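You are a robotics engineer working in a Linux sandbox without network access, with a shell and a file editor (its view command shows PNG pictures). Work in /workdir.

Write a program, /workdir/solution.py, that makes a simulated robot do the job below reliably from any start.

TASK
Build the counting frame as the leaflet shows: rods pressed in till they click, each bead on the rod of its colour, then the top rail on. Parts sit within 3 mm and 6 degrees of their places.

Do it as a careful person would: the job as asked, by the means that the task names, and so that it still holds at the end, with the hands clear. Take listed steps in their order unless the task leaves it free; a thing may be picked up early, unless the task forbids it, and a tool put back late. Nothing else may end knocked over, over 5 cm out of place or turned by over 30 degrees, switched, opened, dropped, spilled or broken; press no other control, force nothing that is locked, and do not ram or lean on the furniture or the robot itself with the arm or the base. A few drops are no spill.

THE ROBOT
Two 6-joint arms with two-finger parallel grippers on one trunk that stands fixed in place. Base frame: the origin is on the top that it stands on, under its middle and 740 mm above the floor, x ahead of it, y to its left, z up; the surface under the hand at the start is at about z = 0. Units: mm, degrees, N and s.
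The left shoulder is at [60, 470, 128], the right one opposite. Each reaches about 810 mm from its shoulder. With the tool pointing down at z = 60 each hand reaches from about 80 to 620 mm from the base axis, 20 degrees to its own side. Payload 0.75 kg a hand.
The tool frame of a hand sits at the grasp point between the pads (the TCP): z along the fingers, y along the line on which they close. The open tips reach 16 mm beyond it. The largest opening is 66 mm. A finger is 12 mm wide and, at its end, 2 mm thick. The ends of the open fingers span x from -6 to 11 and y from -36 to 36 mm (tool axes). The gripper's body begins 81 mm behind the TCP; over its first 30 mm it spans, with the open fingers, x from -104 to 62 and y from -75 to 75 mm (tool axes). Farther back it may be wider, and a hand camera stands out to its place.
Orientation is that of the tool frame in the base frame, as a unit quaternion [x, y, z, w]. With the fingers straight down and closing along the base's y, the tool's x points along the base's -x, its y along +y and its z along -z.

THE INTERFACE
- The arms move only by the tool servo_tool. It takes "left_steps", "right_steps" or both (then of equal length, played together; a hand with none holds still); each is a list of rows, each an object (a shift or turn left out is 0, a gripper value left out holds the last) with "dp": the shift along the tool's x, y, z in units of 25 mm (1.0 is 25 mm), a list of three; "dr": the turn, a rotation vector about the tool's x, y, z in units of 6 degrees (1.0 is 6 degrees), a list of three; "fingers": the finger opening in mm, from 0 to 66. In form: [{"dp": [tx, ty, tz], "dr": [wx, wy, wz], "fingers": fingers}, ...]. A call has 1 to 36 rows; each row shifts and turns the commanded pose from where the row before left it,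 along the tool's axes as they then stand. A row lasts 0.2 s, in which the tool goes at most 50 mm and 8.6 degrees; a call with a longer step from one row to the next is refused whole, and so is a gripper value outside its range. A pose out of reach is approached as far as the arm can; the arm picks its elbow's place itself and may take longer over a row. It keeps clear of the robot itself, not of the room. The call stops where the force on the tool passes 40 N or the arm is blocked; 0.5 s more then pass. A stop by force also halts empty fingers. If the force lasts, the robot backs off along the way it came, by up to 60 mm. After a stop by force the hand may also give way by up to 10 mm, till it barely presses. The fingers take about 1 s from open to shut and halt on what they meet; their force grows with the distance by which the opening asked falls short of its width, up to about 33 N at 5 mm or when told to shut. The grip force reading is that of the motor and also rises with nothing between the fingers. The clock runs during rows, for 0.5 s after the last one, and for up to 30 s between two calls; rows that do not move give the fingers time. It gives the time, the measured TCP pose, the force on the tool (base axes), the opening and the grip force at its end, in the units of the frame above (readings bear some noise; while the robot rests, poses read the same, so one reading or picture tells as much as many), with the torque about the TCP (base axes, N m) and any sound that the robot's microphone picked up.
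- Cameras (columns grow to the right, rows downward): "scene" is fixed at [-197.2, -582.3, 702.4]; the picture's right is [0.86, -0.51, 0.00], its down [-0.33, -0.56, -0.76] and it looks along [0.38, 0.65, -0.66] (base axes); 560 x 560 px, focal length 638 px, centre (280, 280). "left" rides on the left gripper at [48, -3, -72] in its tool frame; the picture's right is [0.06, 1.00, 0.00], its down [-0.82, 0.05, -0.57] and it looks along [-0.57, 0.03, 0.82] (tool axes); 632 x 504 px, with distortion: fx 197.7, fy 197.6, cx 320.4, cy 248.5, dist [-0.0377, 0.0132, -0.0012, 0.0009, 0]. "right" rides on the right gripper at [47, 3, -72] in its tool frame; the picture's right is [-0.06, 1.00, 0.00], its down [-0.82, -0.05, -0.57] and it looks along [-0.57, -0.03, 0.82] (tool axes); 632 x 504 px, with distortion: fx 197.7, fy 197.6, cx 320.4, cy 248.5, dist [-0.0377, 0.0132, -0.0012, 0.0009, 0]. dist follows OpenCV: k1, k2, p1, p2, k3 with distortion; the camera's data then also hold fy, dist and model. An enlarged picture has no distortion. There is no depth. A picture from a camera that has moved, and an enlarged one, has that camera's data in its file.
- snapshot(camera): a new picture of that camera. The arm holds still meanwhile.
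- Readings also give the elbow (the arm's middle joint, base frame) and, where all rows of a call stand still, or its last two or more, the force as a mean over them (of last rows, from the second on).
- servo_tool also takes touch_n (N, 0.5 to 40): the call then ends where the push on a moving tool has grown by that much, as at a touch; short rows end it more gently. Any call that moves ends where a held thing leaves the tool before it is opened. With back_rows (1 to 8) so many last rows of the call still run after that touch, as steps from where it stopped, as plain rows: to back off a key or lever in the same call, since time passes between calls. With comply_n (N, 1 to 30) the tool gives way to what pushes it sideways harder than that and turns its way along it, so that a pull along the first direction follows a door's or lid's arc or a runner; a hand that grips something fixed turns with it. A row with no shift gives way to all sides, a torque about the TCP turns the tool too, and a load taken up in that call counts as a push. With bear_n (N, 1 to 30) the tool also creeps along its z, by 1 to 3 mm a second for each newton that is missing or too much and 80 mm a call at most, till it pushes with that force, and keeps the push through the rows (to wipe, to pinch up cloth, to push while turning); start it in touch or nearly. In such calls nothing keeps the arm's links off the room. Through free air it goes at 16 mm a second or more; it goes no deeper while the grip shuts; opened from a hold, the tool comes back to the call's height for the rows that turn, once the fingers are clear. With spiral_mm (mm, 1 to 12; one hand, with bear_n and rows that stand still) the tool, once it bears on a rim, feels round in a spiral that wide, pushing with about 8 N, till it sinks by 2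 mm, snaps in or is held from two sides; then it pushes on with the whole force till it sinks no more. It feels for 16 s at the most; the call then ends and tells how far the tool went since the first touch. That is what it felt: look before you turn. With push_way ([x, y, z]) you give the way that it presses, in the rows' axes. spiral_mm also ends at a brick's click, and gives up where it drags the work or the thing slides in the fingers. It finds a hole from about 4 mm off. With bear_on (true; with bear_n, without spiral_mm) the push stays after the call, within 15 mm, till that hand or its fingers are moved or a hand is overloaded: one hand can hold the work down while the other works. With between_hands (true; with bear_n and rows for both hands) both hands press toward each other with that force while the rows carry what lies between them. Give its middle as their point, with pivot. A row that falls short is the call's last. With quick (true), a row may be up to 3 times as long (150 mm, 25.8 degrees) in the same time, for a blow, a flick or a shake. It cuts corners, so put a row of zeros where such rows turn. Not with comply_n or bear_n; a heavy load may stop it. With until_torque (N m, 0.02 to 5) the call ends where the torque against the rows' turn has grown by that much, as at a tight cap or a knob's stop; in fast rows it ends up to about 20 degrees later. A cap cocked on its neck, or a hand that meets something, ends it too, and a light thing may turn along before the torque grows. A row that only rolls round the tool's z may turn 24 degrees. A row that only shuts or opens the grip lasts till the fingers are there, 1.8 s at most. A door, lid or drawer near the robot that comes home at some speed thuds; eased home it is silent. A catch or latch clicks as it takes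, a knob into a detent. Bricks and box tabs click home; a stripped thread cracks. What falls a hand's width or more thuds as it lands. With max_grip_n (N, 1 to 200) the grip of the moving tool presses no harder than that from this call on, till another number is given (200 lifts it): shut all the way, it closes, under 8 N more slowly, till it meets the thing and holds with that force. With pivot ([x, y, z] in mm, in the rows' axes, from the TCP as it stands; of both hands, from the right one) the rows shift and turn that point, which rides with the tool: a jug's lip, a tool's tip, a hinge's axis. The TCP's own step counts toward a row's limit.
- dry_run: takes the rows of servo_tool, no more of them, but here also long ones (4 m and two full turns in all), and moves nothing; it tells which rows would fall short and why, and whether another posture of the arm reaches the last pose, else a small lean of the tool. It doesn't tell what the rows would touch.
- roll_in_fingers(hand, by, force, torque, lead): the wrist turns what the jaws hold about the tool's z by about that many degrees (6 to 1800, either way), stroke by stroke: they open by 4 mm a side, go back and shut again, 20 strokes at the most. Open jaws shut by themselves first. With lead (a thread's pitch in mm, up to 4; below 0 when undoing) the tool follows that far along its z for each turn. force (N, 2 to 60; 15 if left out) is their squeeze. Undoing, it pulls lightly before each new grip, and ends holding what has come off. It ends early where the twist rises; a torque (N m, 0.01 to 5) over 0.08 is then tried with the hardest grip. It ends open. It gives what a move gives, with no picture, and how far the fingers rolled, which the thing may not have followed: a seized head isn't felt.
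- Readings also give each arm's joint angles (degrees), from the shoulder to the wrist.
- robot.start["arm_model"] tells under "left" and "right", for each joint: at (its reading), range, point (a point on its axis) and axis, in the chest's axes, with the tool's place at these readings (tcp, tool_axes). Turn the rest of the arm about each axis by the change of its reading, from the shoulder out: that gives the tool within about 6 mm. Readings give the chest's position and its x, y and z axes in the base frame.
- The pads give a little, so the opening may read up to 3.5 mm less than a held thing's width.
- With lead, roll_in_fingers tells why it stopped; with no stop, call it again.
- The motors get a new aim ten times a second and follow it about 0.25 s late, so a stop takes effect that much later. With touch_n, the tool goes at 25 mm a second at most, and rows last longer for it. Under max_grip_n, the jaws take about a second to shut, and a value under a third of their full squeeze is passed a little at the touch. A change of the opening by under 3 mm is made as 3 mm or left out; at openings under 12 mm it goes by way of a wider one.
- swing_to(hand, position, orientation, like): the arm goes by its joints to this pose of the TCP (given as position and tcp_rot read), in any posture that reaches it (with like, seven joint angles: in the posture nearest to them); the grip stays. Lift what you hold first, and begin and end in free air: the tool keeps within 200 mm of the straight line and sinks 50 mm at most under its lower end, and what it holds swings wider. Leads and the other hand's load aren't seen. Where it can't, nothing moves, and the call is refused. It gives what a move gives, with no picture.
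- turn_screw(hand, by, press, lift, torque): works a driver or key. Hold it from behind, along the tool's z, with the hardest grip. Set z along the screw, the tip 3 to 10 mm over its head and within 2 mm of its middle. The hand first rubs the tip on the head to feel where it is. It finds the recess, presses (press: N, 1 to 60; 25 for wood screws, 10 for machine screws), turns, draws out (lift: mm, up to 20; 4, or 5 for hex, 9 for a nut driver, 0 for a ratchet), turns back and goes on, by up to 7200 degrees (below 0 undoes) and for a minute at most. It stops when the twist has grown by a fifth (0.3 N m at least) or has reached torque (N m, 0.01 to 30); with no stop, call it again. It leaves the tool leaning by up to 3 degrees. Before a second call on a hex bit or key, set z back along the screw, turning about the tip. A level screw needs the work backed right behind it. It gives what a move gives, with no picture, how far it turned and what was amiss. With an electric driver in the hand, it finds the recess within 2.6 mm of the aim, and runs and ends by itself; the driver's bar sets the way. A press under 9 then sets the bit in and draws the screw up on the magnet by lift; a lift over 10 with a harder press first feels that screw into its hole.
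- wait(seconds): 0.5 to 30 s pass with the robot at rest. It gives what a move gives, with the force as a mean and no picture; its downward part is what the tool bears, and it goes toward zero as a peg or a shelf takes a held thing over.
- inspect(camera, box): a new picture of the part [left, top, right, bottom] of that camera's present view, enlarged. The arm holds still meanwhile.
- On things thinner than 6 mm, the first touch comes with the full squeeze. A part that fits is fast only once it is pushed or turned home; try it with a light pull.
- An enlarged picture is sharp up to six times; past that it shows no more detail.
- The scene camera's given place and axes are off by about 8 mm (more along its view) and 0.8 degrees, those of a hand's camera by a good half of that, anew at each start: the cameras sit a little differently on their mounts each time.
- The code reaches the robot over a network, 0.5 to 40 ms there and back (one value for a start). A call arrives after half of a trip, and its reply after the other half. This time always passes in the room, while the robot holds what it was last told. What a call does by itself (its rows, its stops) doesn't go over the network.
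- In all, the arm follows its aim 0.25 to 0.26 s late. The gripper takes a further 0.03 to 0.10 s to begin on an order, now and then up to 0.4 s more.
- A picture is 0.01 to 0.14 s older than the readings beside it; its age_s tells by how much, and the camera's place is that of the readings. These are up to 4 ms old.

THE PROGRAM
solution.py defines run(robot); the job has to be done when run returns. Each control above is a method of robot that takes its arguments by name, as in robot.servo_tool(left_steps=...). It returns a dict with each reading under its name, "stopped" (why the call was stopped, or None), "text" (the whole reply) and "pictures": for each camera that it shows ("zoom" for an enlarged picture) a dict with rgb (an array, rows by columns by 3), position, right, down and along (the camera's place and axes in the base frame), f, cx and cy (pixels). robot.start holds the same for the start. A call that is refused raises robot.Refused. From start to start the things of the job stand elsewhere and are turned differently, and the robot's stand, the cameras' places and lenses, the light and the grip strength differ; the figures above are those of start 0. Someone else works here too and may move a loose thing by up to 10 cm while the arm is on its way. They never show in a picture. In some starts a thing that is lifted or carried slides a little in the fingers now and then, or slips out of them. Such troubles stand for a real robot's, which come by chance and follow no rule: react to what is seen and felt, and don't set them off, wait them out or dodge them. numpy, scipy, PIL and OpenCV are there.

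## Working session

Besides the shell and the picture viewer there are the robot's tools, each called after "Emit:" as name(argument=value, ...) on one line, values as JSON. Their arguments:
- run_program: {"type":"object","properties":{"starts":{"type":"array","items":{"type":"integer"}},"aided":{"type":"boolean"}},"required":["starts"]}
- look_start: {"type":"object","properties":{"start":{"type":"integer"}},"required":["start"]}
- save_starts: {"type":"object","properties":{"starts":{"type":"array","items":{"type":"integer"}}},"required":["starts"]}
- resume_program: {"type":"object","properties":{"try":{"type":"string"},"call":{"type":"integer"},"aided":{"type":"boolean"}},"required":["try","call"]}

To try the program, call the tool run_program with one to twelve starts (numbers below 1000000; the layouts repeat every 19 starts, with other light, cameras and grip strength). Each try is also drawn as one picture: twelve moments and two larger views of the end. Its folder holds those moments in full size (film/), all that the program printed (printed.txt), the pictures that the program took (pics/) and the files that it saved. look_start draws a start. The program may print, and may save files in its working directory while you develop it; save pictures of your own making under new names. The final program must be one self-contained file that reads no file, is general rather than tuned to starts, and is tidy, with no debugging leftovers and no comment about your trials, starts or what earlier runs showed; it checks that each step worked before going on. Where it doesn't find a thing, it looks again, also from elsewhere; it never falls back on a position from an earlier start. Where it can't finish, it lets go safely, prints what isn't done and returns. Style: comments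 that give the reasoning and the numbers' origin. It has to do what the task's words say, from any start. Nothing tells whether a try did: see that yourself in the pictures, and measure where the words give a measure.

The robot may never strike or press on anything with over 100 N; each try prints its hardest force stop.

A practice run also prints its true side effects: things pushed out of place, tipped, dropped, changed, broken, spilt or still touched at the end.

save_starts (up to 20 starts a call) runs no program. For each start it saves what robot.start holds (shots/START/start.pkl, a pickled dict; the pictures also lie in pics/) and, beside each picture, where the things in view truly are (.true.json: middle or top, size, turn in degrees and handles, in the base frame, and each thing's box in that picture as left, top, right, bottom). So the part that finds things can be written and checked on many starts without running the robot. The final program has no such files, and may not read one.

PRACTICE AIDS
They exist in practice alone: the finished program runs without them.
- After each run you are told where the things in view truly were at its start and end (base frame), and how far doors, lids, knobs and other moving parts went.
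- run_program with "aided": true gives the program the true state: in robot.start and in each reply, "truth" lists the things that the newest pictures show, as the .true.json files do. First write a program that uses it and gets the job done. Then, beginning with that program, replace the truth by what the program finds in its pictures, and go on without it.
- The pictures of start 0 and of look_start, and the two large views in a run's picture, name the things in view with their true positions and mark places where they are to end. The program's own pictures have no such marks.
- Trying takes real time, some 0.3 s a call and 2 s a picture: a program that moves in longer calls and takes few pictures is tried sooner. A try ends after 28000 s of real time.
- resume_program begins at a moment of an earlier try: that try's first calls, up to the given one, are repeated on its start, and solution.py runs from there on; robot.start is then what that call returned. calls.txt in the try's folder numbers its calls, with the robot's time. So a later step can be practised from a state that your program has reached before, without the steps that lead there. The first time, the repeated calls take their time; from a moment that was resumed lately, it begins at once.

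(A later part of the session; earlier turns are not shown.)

Emit:
run_program(starts=[98,100,103,108,110,112,113,107,111,101])

```text
start 98: the program ran to its end; ended at 590 s after 637 calls; force stops 0; side effects: none; picture: runs/037_start98/film.png
truly, at the start (base frame, mm): counting frame base middle [227.0, 34.0, 14.0], turned -3.0 degrees; top rail middle [115.0, 267.0, 7.0], turned 68.0 degrees; bead middle [205.0, -182.0, 12.0], turned -129.0 degrees; bead middle [167.0, -225.0, 12.0], turned -129.0 degrees; bead middle [133.0, -268.0, 12.0], turned -129.0 degrees; bead middle [248.0, -214.0, 12.0], turned -129.0 degrees; bead middle [218.0, -261.0, 12.0], turned -129.0 degrees; bead middle [176.0, -306.0, 12.0], turned -129.0 degrees; bead middle [298.0, -254.0, 12.0], turned -129.0 degrees; bead middle [259.0, -301.0, 12.0], turned -129.0 degrees; bead middle [223.0, -342.0, 12.0], turned -129.0 degrees; rod middle [246.0, 287.0, 69.0], turned -81.0 degrees; rod middle [254.0, 238.0, 69.0], turned -81.0 degrees; rod middle [261.0, 189.0, 69.0], turned -81.0 degrees; leaflet middle [495.0, -69.0, 133.0], turned -95.0 degrees; rod block middle [254.0, 238.0, 14.0], turned -81.0 degrees
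truly, at the end (base frame, mm): counting frame base middle [228.0, 36.0, 14.0], turned -3.0 degrees; top rail middle [228.0, 36.0, 123.0], turned 177.0 degrees; bead middle [290.0, 33.0, 81.0], turned -131.0 degrees; bead middle [167.0, 39.0, 51.0], turned 133.0 degrees; bead middle [228.0, 36.0, 36.0], turned -174.0 degrees; bead middle [167.0, 39.0, 36.0], turned -167.0 degrees; bead middle [290.0, 33.0, 51.0], turned -64.0 degrees; bead middle [291.0, 33.0, 66.0], turned -84.0 degrees; bead middle [228.0, 36.0, 51.0], turned -107.0 degrees; bead middle [290.0, 33.0, 36.0], turned 55.0 degrees; bead middle [166.0, 39.0, 66.0], turned -56.0 degrees; rod middle [290.0, 33.0, 70.0], turned -129.0 degrees; rod middle [228.0, 36.0, 70.0], turned -113.0 degrees; rod middle [166.0, 39.0, 70.0], turned -99.0 degrees; rod block middle [253.0, 240.0, 14.0], turned -81.0 degrees; bead tray middle [214.0, -261.0, 6.0], turned -129.0 degrees
The counting frame is built.

start 100: the program ran to its end; ended at 593 s after 627 calls; force stops 0; side effects: none; picture: runs/037_start100/film.png
truly, at the start (base frame, mm): counting frame base middle [244.0, 7.0, 14.0], turned -163.0 degrees; top rail middle [316.0, 139.0, 7.0], turned -162.0 degrees; bead middle [206.0, -164.0, 12.0], turned -124.0 degrees; bead middle [172.0, -209.0, 12.0], turned -124.0 degrees; bead middle [142.0, -255.0, 12.0], turned -124.0 degrees; bead middle [252.0, -192.0, 12.0], turned -124.0 degrees; bead middle [225.0, -241.0, 12.0], turned -124.0 degrees; bead middle [187.0, -290.0, 12.0], turned -124.0 degrees; bead middle [304.0, -227.0, 12.0], turned -124.0 degrees; bead middle [270.0, -277.0, 12.0], turned -124.0 degrees; bead middle [238.0, -322.0, 12.0], turned -124.0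 degrees; rod middle [391.0, 347.0, 69.0], turned -120.0 degrees; rod middle [366.0, 304.0, 69.0], turned -120.0 degrees; rod middle [341.0, 261.0, 69.0], turned -120.0 degrees; leaflet middle [617.0, 59.0, 133.0], turned -88.0 degrees; bead tray middle [221.0, -242.0, 6.0], turned -124.0 degrees
truly, at the end (base frame, mm): counting frame base middle [245.0, 7.0, 14.0], turned -163.0 degrees; top rail middle [245.0, 6.0, 123.0], turned -163.0 degrees; bead middle [186.0, -11.0, 81.0], turned -121.0 degrees; bead middle [304.0, 25.0, 51.0], turned 163.0 degrees; bead middle [245.0, 6.0, 36.0], turned -137.0 degrees; bead middle [305.0, 25.0, 36.0], turned -137.0 degrees; bead middle [185.0, -11.0, 51.0], turned -77.0 degrees; bead middle [185.0, -11.0, 36.0], turned -137.0 degrees; bead middle [245.0, 6.0, 51.0], turned -88.0 degrees; bead middle [186.0, -11.0, 66.0], turned -17.0 degrees; bead middle [304.0, 24.0, 66.0], turned -121.0 degrees; rod middle [245.0, 7.0, 70.0], turned 121.0 degrees; rod middle [186.0, -12.0, 70.0], turned -160.0 degrees; rod middle [305.0, 25.0, 70.0], turned -72.0 degrees; rod block middle [363.0, 306.0, 14.0], turned -119.0 degrees; bead tray middle [221.0, -242.0, 6.0], turned -124.0 degrees
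The counting frame is built.

start 103: the program ran to its end; ended at 694 s after 710 calls; force stops 0; side effects: none; picture: runs/037_start103/film.png
truly, at the start (base frame, mm): counting frame base middle [274.0, 33.0, 14.0], turned -33.0 degrees; top rail middle [106.0, 235.0, 7.0], turned -150.0 degrees; bead middle [94.0, -225.0, 12.0], turned -79.0 degrees; bead middle [102.0, -281.0, 12.0], turned -79.0 degrees; bead middle [114.0, -335.0, 12.0], turned -79.0 degrees; bead middle [146.0, -212.0, 12.0], turned -79.0 degrees; bead middle [163.0, -266.0, 12.0], turned -79.0 degrees; bead middle [170.0, -327.0, 12.0], turned -79.0 degrees; bead middle [209.0, -200.0, 12.0], turned -79.0 degrees; bead middle [220.0, -260.0, 12.0], turned -79.0 degrees; bead middle [228.0, -314.0, 12.0], turned -79.0 degrees; rod middle [351.0, 332.0, 69.0], turned -109.0 degrees; rod middle [335.0, 285.0, 69.0], turned -109.0 degrees; rod middle [319.0, 238.0, 69.0], turned -109.0 degrees; leaflet middle [534.0, -5.0, 133.0], turned -83.0 degrees; rod block middle [335.0, 285.0, 14.0], turned -109.0 degrees
truly, at the end (base frame, mm): counting frame base middle [279.0, 33.0, 14.0], turned -34.0 degrees; top rail middle [279.0, 33.0, 123.0], turned -34.0 degrees; bead middle [330.0, -2.0, 81.0], turned 108.0 degrees; bead middle [227.0, 67.0, 66.0], turned -23.0 degrees; bead middle [279.0, 34.0, 51.0], turned 131.0 degrees; bead middle [227.0, 68.0, 36.0], turned -144.0 degrees; bead middle [331.0, -1.0, 51.0], turned -20.0 degrees; bead middle [330.0, -1.0, 66.0], turned 37.0 degrees; bead middle [279.0, 33.0, 36.0], turned -19.0 degrees; bead middle [330.0, -1.0, 36.0], turned 31.0 degrees; bead middle [227.0, 68.0, 51.0], turned -144.0 degrees;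 rod middle [330.0, -1.0, 70.0], turned -144.0 degrees; rod middle [279.0, 33.0, 70.0], turned -83.0 degrees; rod middle [227.0, 68.0, 70.0], turned -81.0 degrees; rod block middle [332.0, 287.0, 14.0], turned -110.0 degrees; bead tray middle [160.0, -269.0, 6.0], turned -79.0 degrees
Looking again: the yellow bead isn't where it was.
The counting frame is built.

start 108: the program ran to its end; ended at 588 s after 629 calls; force stops 0; side effects: none; picture: runs/037_start108/film.png
truly, at the start (base frame, mm): counting frame base middle [335.0, 45.0, 14.0], turned 167.0 degrees; top rail middle [227.0, 288.0, 7.0], turned 132.0 degrees; bead middle [153.0, -239.0, 12.0], turned -63.0 degrees; bead middle [176.0, -290.0, 12.0], turned -63.0 degrees; bead middle [202.0, -339.0, 12.0], turned -63.0 degrees; bead middle [199.0, -212.0, 12.0], turned -63.0 degrees; bead middle [230.0, -259.0, 12.0], turned -63.0 degrees; bead middle [254.0, -316.0, 12.0], turned -63.0 degrees; bead middle [255.0, -183.0, 12.0], turned -63.0 degrees; bead middle [283.0, -237.0, 12.0], turned -63.0 degrees; bead middle [306.0, -287.0, 12.0], turned -63.0 degrees; rod middle [412.0, 335.0, 69.0], turned -73.0 degrees; rod middle [426.0, 287.0, 69.0], turned -73.0 degrees; rod middle [441.0, 239.0, 69.0], turned -73.0 degrees; bead tray middle [228.0, -263.0, 6.0], turned -63.0 degrees; leaflet middle [619.0, -71.0, 133.0], turned -87.0 degrees
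truly, at the end (base frame, mm): counting frame base middle [338.0, 51.0, 14.0], turned 167.0 degrees; top rail middle [337.0, 50.0, 123.0], turned 167.0 degrees; bead middle [278.0, 65.0, 81.0], turned -45.0 degrees; bead middle [398.0, 37.0, 36.0], turned 179.0 degrees; bead middle [338.0, 52.0, 36.0], turned 126.0 degrees; bead middle [398.0, 37.0, 51.0], turned -121.0 degrees; bead middle [278.0, 64.0, 51.0], turned -121.0 degrees; bead middle [278.0, 65.0, 66.0], turned 75.0 degrees; bead middle [338.0, 51.0, 51.0], turned -165.0 degrees; bead middle [278.0, 65.0, 36.0], turned -60.0 degrees; bead middle [397.0, 37.0, 66.0], turned -3.0 degrees; rod middle [398.0, 37.0, 70.0], turned -99.0 degrees; rod middle [277.0, 64.0, 70.0], turned -84.0 degrees; rod middle [338.0, 51.0, 70.0], turned -54.0 degrees; rod block middle [424.0, 289.0, 14.0], turned -72.0 degrees; bead tray middle [228.0, -263.0, 6.0], turned -63.0 degrees
The counting frame is built.

start 110: the program ran to its end; ended at 604 s after 640 calls; force stops 0; side effects: none; picture: runs/037_start110/film.png
truly, at the start (base frame, mm): counting frame base middle [288.0, 64.0, 14.0], turned -60.0 degrees; top rail middle [146.0, 291.0, 7.0], turned -77.0 degrees; bead middle [312.0, -187.0, 12.0], turned -69.0 degrees; bead middle [329.0, -241.0, 12.0], turned -69.0 degrees; bead middle [350.0, -292.0, 12.0], turned -69.0 degrees; bead middle [361.0, -166.0, 12.0], turned -69.0 degrees; bead middle [386.0, -216.0, 12.0], turned -69.0 degrees; bead middle [404.0, -275.0, 12.0], turned -69.0 degrees; bead middle [420.0, -143.0, 12.0], turned -69.0 degrees; bead middle [441.0, -200.0, 12.0], turned -69.0 degrees; bead middle [459.0, -252.0, 12.0], turned -69.0 degrees; rod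 middle [391.0, 353.0, 69.0], turned -80.0 degrees; rod middle [399.0, 304.0, 69.0], turned -80.0 degrees; rod middle [407.0, 255.0, 69.0], turned -80.0 degrees; leaflet middle [584.0, 168.0, 133.0], turned -88.0 degrees; bead tray middle [384.0, -219.0, 6.0], turned -69.0 degrees
truly, at the end (base frame, mm): counting frame base middle [294.0, 71.0, 14.0], turned -61.0 degrees; top rail middle [294.0, 71.0, 123.0], turned -61.0 degrees; bead middle [323.0, 17.0, 81.0], turned -52.0 degrees; bead middle [263.0, 125.0, 51.0], turned -46.0 degrees; bead middle [294.0, 71.0, 51.0], turned 166.0 degrees; bead middle [263.0, 125.0, 36.0], turned -166.0 degrees; bead middle [323.0, 17.0, 51.0], turned -67.0 degrees; bead middle [324.0, 18.0, 66.0], turned 49.0 degrees; bead middle [294.0, 71.0, 36.0], turned 9.0 degrees; bead middle [323.0, 17.0, 36.0], turned -10.0 degrees; bead middle [263.0, 125.0, 66.0], turned -37.0 degrees; rod middle [324.0, 17.0, 70.0], turned -126.0 degrees; rod middle [294.0, 71.0, 70.0], turned -80.0 degrees; rod middle [263.0, 125.0, 70.0], turned -81.0 degrees; rod block middle [398.0, 304.0, 14.0], turned -80.0 degrees; bead tray middle [381.0, -223.0, 6.0], turned -68.0 degrees
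The counting frame is built.

start 112: the program ran to its end; ended at 653 s after 716 calls; force stops 0; side effects: none; picture: runs/037_start112/film.png
truly, at the start (base frame, mm): counting frame base middle [252.0, -12.0, 14.0], turned -128.0 degrees; top rail middle [126.0, 239.0, 7.0], turned 73.0 degrees; bead middle [129.0, -199.0, 12.0], turned -99.0 degrees; bead middle [118.0, -254.0, 12.0], turned -99.0 degrees; bead middle [110.0, -309.0, 12.0], turned -99.0 degrees; bead middle [182.0, -205.0, 12.0], turned -99.0 degrees; bead middle [180.0, -261.0, 12.0], turned -99.0 degrees; bead middle [166.0, -321.0, 12.0], turned -99.0 degrees; bead middle [245.0, -214.0, 12.0], turned -99.0 degrees; bead middle [235.0, -274.0, 12.0], turned -99.0 degrees; bead middle [225.0, -328.0, 12.0], turned -99.0 degrees; rod middle [332.0, 253.0, 69.0], turned -50.0 degrees; rod middle [365.0, 215.0, 69.0], turned -50.0 degrees; rod middle [397.0, 177.0, 69.0], turned -50.0 degrees; leaflet middle [592.0, 75.0, 133.0], turned -98.0 degrees; rod block middle [365.0, 215.0, 14.0], turned -50.0 degrees
truly, at the end (base frame, mm): counting frame base middle [253.0, -10.0, 14.0], turned -127.0 degrees; top rail middle [253.0, -10.0, 123.0], turned 53.0 degrees; bead middle [215.0, -59.0, 81.0], turned -128.0 degrees; bead middle [291.0, 39.0, 66.0], turned -16.0 degrees; bead middle [253.0, -10.0, 51.0], turned -97.0 degrees; bead middle [290.0, 40.0, 36.0], turned -90.0 degrees; bead middle [215.0, -59.0, 36.0], turned -38.0 degrees; bead middle [215.0, -60.0, 66.0], turned 74.0 degrees; bead middle [253.0, -10.0, 36.0], turned -67.0 degrees; bead middle [215.0, -60.0, 51.0], turned -36.0 degrees; bead middle [291.0, 39.0, 51.0], turned -60.0 degrees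; rod middle [215.0, -59.0, 70.0], turned -59.0 degrees; rod middle [253.0, -10.0, 70.0], turned -103.0 degrees; rod middle [290.0, 39.0, 70.0], turned -73.0 degrees; bead tray middle [176.0, -263.0, 6.0], turned -99.0 degrees; rod block middle [363.0, 217.0, 14.0], turned -50.0 degrees
Looking again: the yellow bead isn't where it was.
The counting frame is built.

start 113: the program ran to its end; ended at 664 s after 726 calls; force stops 0; side effects: none; picture: runs/037_start113/film.png
truly, at the start (base frame, mm): counting frame base middle [269.0, 71.0, 14.0], turned -63.0 degrees; top rail middle [106.0, 89.0, 7.0], turned -115.0 degrees; bead middle [152.0, -134.0, 12.0], turned -84.0 degrees; bead middle [154.0, -190.0, 12.0], turned -84.0 degrees; bead middle [160.0, -245.0, 12.0], turned -84.0 degrees; bead middle [205.0, -126.0, 12.0], turned -84.0 degrees; bead middle [216.0, -181.0, 12.0], turned -84.0 degrees; bead middle [217.0, -243.0, 12.0], turned -84.0 degrees; bead middle [268.0, -120.0, 12.0], turned -84.0 degrees; bead middle [273.0, -181.0, 12.0], turned -84.0 degrees; bead middle [277.0, -235.0, 12.0], turned -84.0 degrees; rod middle [334.0, 353.0, 69.0], turned -58.0 degrees; rod middle [361.0, 311.0, 69.0], turned -58.0 degrees; rod middle [388.0, 269.0, 69.0], turned -58.0 degrees; leaflet middle [554.0, -6.0, 133.0], turned -94.0 degrees; rod block middle [361.0, 311.0, 14.0], turned -58.0 degrees
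truly, at the end (base frame, mm): counting frame base middle [273.0, 73.0, 14.0], turned -63.0 degrees; top rail middle [274.0, 73.0, 123.0], turned 117.0 degrees; bead middle [303.0, 18.0, 81.0], turned -89.0 degrees; bead middle [245.0, 128.0, 51.0], turned -45.0 degrees; bead middle [273.0, 73.0, 51.0], turned -47.0 degrees; bead middle [244.0, 128.0, 36.0], turned -56.0 degrees; bead middle [302.0, 18.0, 36.0], turned -49.0 degrees; bead middle [301.0, 18.0, 51.0], turned -85.0 degrees; bead middle [273.0, 73.0, 36.0], turned -47.0 degrees; bead middle [302.0, 18.0, 66.0], turned -12.0 degrees; bead middle [245.0, 128.0, 66.0], turned 77.0 degrees; rod middle [302.0, 18.0, 70.0], turned -92.0 degrees; rod middle [273.0, 73.0, 70.0], turned -92.0 degrees; rod middle [245.0, 128.0, 70.0], turned -75.0 degrees; rod block middle [357.0, 314.0, 14.0], turned -57.0 degrees; bead tray middle [213.0, -184.0, 6.0], turned -84.0 degrees
Looking again: the yellow bead isn't where it was.
The counting frame is built.

start 107: the program ran to its end; ended at 707 s after 771 calls; force stops 0; side effects: none; picture: runs/037_start107/film.png
truly, at the start (base frame, mm): counting frame base middle [224.0, 177.0, 14.0], turned 55.0 degrees; top rail middle [452.0, 58.0, 7.0], turned -87.0 degrees; bead middle [194.0, -58.0, 12.0], turned -101.0 degrees; bead middle [180.0, -113.0, 12.0], turned -101.0 degrees; bead middle [170.0, -167.0, 12.0], turned -101.0 degrees; bead middle [247.0, -66.0, 12.0], turned -101.0 degrees; bead middle [242.0, -122.0, 12.0], turned -101.0 degrees; bead middle [226.0, -182.0, 12.0], turned -101.0 degrees; bead middle [310.0, -79.0, 12.0], turned -101.0 degrees; bead middle [297.0, -138.0, 12.0], turned -101.0 degrees; bead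 middle [284.0, -192.0, 12.0], turned -101.0 degrees; rod middle [403.0, 308.0, 69.0], turned -85.0 degrees; rod middle [407.0, 258.0, 69.0], turned -85.0 degrees; rod middle [411.0, 209.0, 69.0], turned -85.0 degrees; rod block middle [407.0, 258.0, 14.0], turned -85.0 degrees; bead tray middle [239.0, -124.0, 6.0], turned -101.0 degrees
truly, at the end (base frame, mm): counting frame base middle [230.0, 173.0, 14.0], turned 52.0 degrees; top rail middle [230.0, 173.0, 123.0], turned 52.0 degrees; bead middle [268.0, 222.0, 51.0], turned -120.0 degrees; bead middle [192.0, 124.0, 66.0], turned 175.0 degrees; bead middle [230.0, 172.0, 51.0], turned -92.0 degrees; bead middle [192.0, 124.0, 36.0], turned -117.0 degrees; bead middle [267.0, 222.0, 36.0], turned -135.0 degrees; bead middle [268.0, 221.0, 66.0], turned -96.0 degrees; bead middle [231.0, 173.0, 36.0], turned -142.0 degrees; bead middle [268.0, 221.0, 81.0], turned -124.0 degrees; bead middle [193.0, 124.0, 51.0], turned -78.0 degrees; rod middle [268.0, 221.0, 70.0], turned -94.0 degrees; rod middle [230.0, 173.0, 70.0], turned -64.0 degrees; rod middle [192.0, 124.0, 70.0], turned -94.0 degrees; rod block middle [404.0, 260.0, 14.0], turned -85.0 degrees
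Looking again: the yellow bead isn't where it was.
The counting frame is built.

start 111: the program ran to its end; ended at 825 s after 899 calls; force stops 0; side effects: none; picture: runs/037_start111/film.png
truly, at the start (base frame, mm): counting frame base middle [199.0, 250.0, 14.0], turned -82.0 degrees; top rail middle [325.0, -46.0, 7.0], turned 90.0 degrees; bead middle [46.0, -177.0, 12.0], turned -77.0 degrees; bead middle [56.0, -232.0, 12.0], turned -77.0 degrees; bead middle [69.0, -286.0, 12.0], turned -77.0 degrees; bead middle [97.0, -162.0, 12.0], turned -77.0 degrees; bead middle [116.0, -215.0, 12.0], turned -77.0 degrees; bead middle [125.0, -276.0, 12.0], turned -77.0 degrees; bead middle [159.0, -148.0, 12.0], turned -77.0 degrees; bead middle [172.0, -207.0, 12.0], turned -77.0 degrees; bead middle [183.0, -261.0, 12.0], turned -77.0 degrees; rod middle [330.0, 291.0, 69.0], turned -96.0 degrees; rod middle [324.0, 241.0, 69.0], turned -96.0 degrees; rod middle [319.0, 192.0, 69.0], turned -96.0 degrees; leaflet middle [489.0, -31.0, 133.0], turned -93.0 degrees; rod block middle [324.0, 241.0, 14.0], turned -96.0 degrees
truly, at the end (base frame, mm): counting frame base middle [202.0, 242.0, 14.0], turned -81.0 degrees; top rail middle [202.0, 242.0, 123.0], turned 99.0 degrees; bead middle [212.0, 181.0, 51.0], turned 67.0 degrees; bead middle [192.0, 303.0, 66.0], turned -6.0 degrees; bead middle [202.0, 242.0, 51.0], turned -65.0 degrees; bead middle [192.0, 303.0, 36.0], turned -32.0 degrees; bead middle [212.0, 182.0, 36.0], turned 86.0 degrees; bead middle [211.0, 181.0, 81.0], turned -96.0 degrees; bead middle [201.0, 242.0, 36.0], turned -96.0 degrees; bead middle [212.0, 182.0, 66.0], turned -98.0 degrees; bead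 middle [192.0, 303.0, 51.0], turned -36.0 degrees; rod middle [212.0, 181.0, 70.0], turned -132.0 degrees; rod middle [202.0, 242.0, 70.0], turned -73.0 degrees; rod middle [192.0, 304.0, 70.0], turned -72.0 degrees; rod block middle [323.0, 243.0, 14.0], turned -96.0 degrees; bead tray middle [112.0, -221.0, 6.0], turned -77.0 degrees
The counting frame is built.

start 101: the program ran to its end; ended at 613 s after 654 calls; force stops 0; side effects: none; picture: runs/037_start101/film.png
truly, at the start (base frame, mm): counting frame base middle [251.0, 26.0, 14.0], turned 22.0 degrees; top rail middle [71.0, 305.0, 7.0], turned -144.0 degrees; bead middle [212.0, -119.0, 12.0], turned -97.0 degrees; bead middle [202.0, -175.0, 12.0], turned -97.0 degrees; bead middle [196.0, -230.0, 12.0], turned -97.0 degrees; bead middle [265.0, -123.0, 12.0], turned -97.0 degrees; bead middle [264.0, -179.0, 12.0], turned -97.0 degrees; bead middle [252.0, -240.0, 12.0], turned -97.0 degrees; bead middle [328.0, -131.0, 12.0], turned -97.0 degrees; bead middle [320.0, -191.0, 12.0], turned -97.0 degrees; bead middle [312.0, -245.0, 12.0], turned -97.0 degrees; rod middle [294.0, 376.0, 69.0], turned -86.0 degrees; rod middle [298.0, 326.0, 69.0], turned -86.0 degrees; rod middle [302.0, 276.0, 69.0], turned -86.0 degrees; leaflet middle [501.0, -7.0, 133.0], turned -89.0 degrees; bead tray middle [261.0, -181.0, 6.0], turned -97.0 degrees
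truly, at the end (base frame, mm): counting frame base middle [251.0, 26.0, 14.0], turned 21.0 degrees; top rail middle [252.0, 26.0, 123.0], turned 21.0 degrees; bead middle [310.0, 49.0, 81.0], turned -58.0 degrees; bead middle [194.0, 4.0, 51.0], turned -59.0 degrees; bead middle [252.0, 26.0, 36.0], turned -84.0 degrees; bead middle [194.0, 4.0, 36.0], turned -149.0 degrees; bead middle [309.0, 48.0, 51.0], turned -107.0 degrees; bead middle [309.0, 48.0, 66.0], turned 43.0 degrees; bead middle [251.0, 26.0, 51.0], turned -47.0 degrees; bead middle [309.0, 48.0, 36.0], turned -51.0 degrees; bead middle [194.0, 5.0, 66.0], turned -77.0 degrees; rod middle [309.0, 48.0, 70.0], turned -125.0 degrees; rod middle [251.0, 26.0, 70.0], turned -96.0 degrees; rod middle [193.0, 4.0, 70.0], turned -111.0 degrees; rod block middle [298.0, 326.0, 14.0], turned -86.0 degrees; bead tray middle [261.0, -181.0, 6.0], turned -97.0 degrees
The counting frame is built.
```

```bash
cd /workdir && for s in 103 112 113 107; do echo "== $s"; grep -B4 -A4 "Looking again" runs/037_start$s/log.txt | cut -c1-330; done; grep -c . runs/037_start111/log.txt; grep "pick\|!! ref" runs/037_start111/log.txt | cut -c1-140 | head -40
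```

```text
== 103
   [88] locate base: n 1 d [-0.28  0.46  0.  ] 0.17
STEP yellow bead at the yellow dot t 545.6
  pick yellow bead right lean 10 at [  95.74 -225.95    3.66] [ 76.  -8. 144.  10.  39. -53.]
   [94] locate yellow bead: NONE
Looking again: the yellow bead isn't where it was.
survey: [('base', [280.0, 31.0, 0.0]), ('rod block', [336.0, 284.0, 0.0]), ('top rail', [109.0, 233.0, 0.0]), ('yellow bead', [122.0, -311.0, 4.0])]
STEP yellow bead at the yellow dot t 592.4
  pick yellow bead right lean 20 at [ 122.42 -311.15    3.88] [  62.   -3.  141.    4.   64. -167.]
   [102] locate yellow bead: sup 0.99 d [-0.88  0.03  0.77] [ 0.28 -1.16 -0.  ]
== 112
   [70] locate base: n 1 d [ 0.06 -0.1   0.  ] -0.04
STEP yellow bead at the yellow dot t 411.8
  pick yellow bead right lean 0 at [ 177.74 -263.83    2.56] [ 60.  -6. 141.   0.  46.  30.]
   [76] locate yellow bead: NONE
Looking again: the yellow bead isn't where it was.
survey: [('base', [251.0, -14.0, 0.0]), ('rod block', [364.0, 213.0, 0.0]), ('top rail', [126.0, 237.0, 0.0]), ('yellow bead', [125.0, -271.0, 2.0]), ('yellow bead', [127.0, -202.0, 3.0]), ('yellow bead', [234.0, -278.0, 3.0]), ('yellow bead', [163.0, -326.0, 4.0])]
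STEP yellow bead at the yellow dot t 455.0
  pick yellow bead right lean 0 at [ 125.35 -270.7     2.34] [ 71. -11. 146.   0.  45.  57.]
   [84] locate yellow bead: sup 1.00 d [-0.72 -0.09  2.74] [ 0.23  0.34 -0.  ]
== 113
   [88] locate base: n 1 d [0.04 0.65 0.  ] 0.42
STEP yellow bead at the yellow dot t 522.5
  pick yellow bead right lean 10 at [ 160.18 -135.99    2.87] [ 78.   6. 126.  -9.  40.  40.]
   [94] locate yellow bead: NONE
Looking again: the yellow bead isn't where it was.
survey: [('base', [282.0, 71.0, 0.0]), ('rod block', [366.0, 313.0, 0.0]), ('top rail', [115.0, 88.0, 0.0]), ('yellow bead', [251.0, -156.0, 3.0])]
STEP yellow bead at the yellow dot t 568.1
  pick yellow bead right lean 10 at [ 251.42 -156.44    2.72] [ 60.   8. 123.  -0.  38.   0.]
   [102] locate yellow bead: sup 1.00 d [-0.83 -0.07  1.93] [ 0.11 -0.07  0.  ]
== 107
   [81] locate base: n 1 d [-0.3  -0.95  0.  ] -0.54
STEP yellow bead at the yellow dot t 511.7
  pick yellow bead left lean 30 at [ 228.17 -182.21    3.25] [ 73.  54.  47.  11.  51. -23.]
   [86] locate yellow bead: NONE
Looking again: the yellow bead isn't where it was.
survey: [('base', [232.0, 174.0, 0.0]), ('rod block', [408.0, 260.0, 0.0]), ('top rail', [456.0, 57.0, 0.0]), ('yellow bead', [300.0, -139.0, 4.0]), ('yellow bead', [264.0, -103.0, 5.0])]
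STEP yellow bead at the yellow dot t 556.0
  pick yellow bead left lean 10 at [ 264.17 -103.49    4.55] [70. 53. 45.  1. 73. -6.]
   [94] locate yellow bead: sup 1.00 d [-0.65  0.5   0.66] [-0.02 -0.14 -0.  ]
151
  pick rod left lean 0 at [326.1  191.25   7.  ] [ 46.   9. 103.   0.  70. -29.]
  pick rod left lean 0 at [331.74 240.93   7.  ] [ 40.   4. 110.   0.  68. -35.]
  pick rod left lean 0 at [337.37 290.61   7.  ] [ 33.  -0. 115.   0.  67.   2.]
  pick red bead left lean 20 at [ 105.29 -163.55    3.54] [85. 51. 51.  2. 60. -6.]
  pick red bead right lean 0 at [ 191.5  -261.78    4.34] [ 61.  -5. 140.  -2.  45.   0.]
  pick red bead left lean 0 at [155.   0.   0.] [79. 32. 84.  0. 66.  3.]
  pick red bead right lean 0 at [  63.9  -234.17    3.47] [ 92.  -6. 141.  -2.  45.  62.]
  pick red bead left lean 10 at [155.   0.   0.] [79. 26. 95. -1. 51.  4.]
  pick blue bead left lean 30 at [ 167.52 -148.44    4.21] [ 84.  44.  67. -17.  45.  34.]
  pick blue bead right lean 0 at [  77.38 -287.3     4.25] [ 88. -16. 151.  -2.  45.  -2.]
  pick blue bead left lean 0 at [155.   0.   0.] [79. 32. 84.  0. 66.  3.]
  pick yellow bead left lean 30 at [ 123.74 -217.01    2.05] [86. 59. 37. -7. 56. 14.]
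  pick yellow bead left lean 20 at [  52.88 -179.05    3.77] [ 89.  56.  41.   6.  66. -18.]
  pick yellow bead left lean 30 at [ 180.29 -207.64    2.93] [ 83.  61.  34. -13.  60.  28.]
  pick yellow bead right lean 0 at [ 133.9  -276.91    4.07] [ 72. -12. 147.  -2.  45. -33.]
  pick yellow bead left lean 10 at [155.   0.   0.] [79. 26. 95. -1. 51.  4.]
  pick top rail left lean 0 at [333.55 -45.81   0.  ] [ 62.  57.  37.   0.  88. -28.]
```

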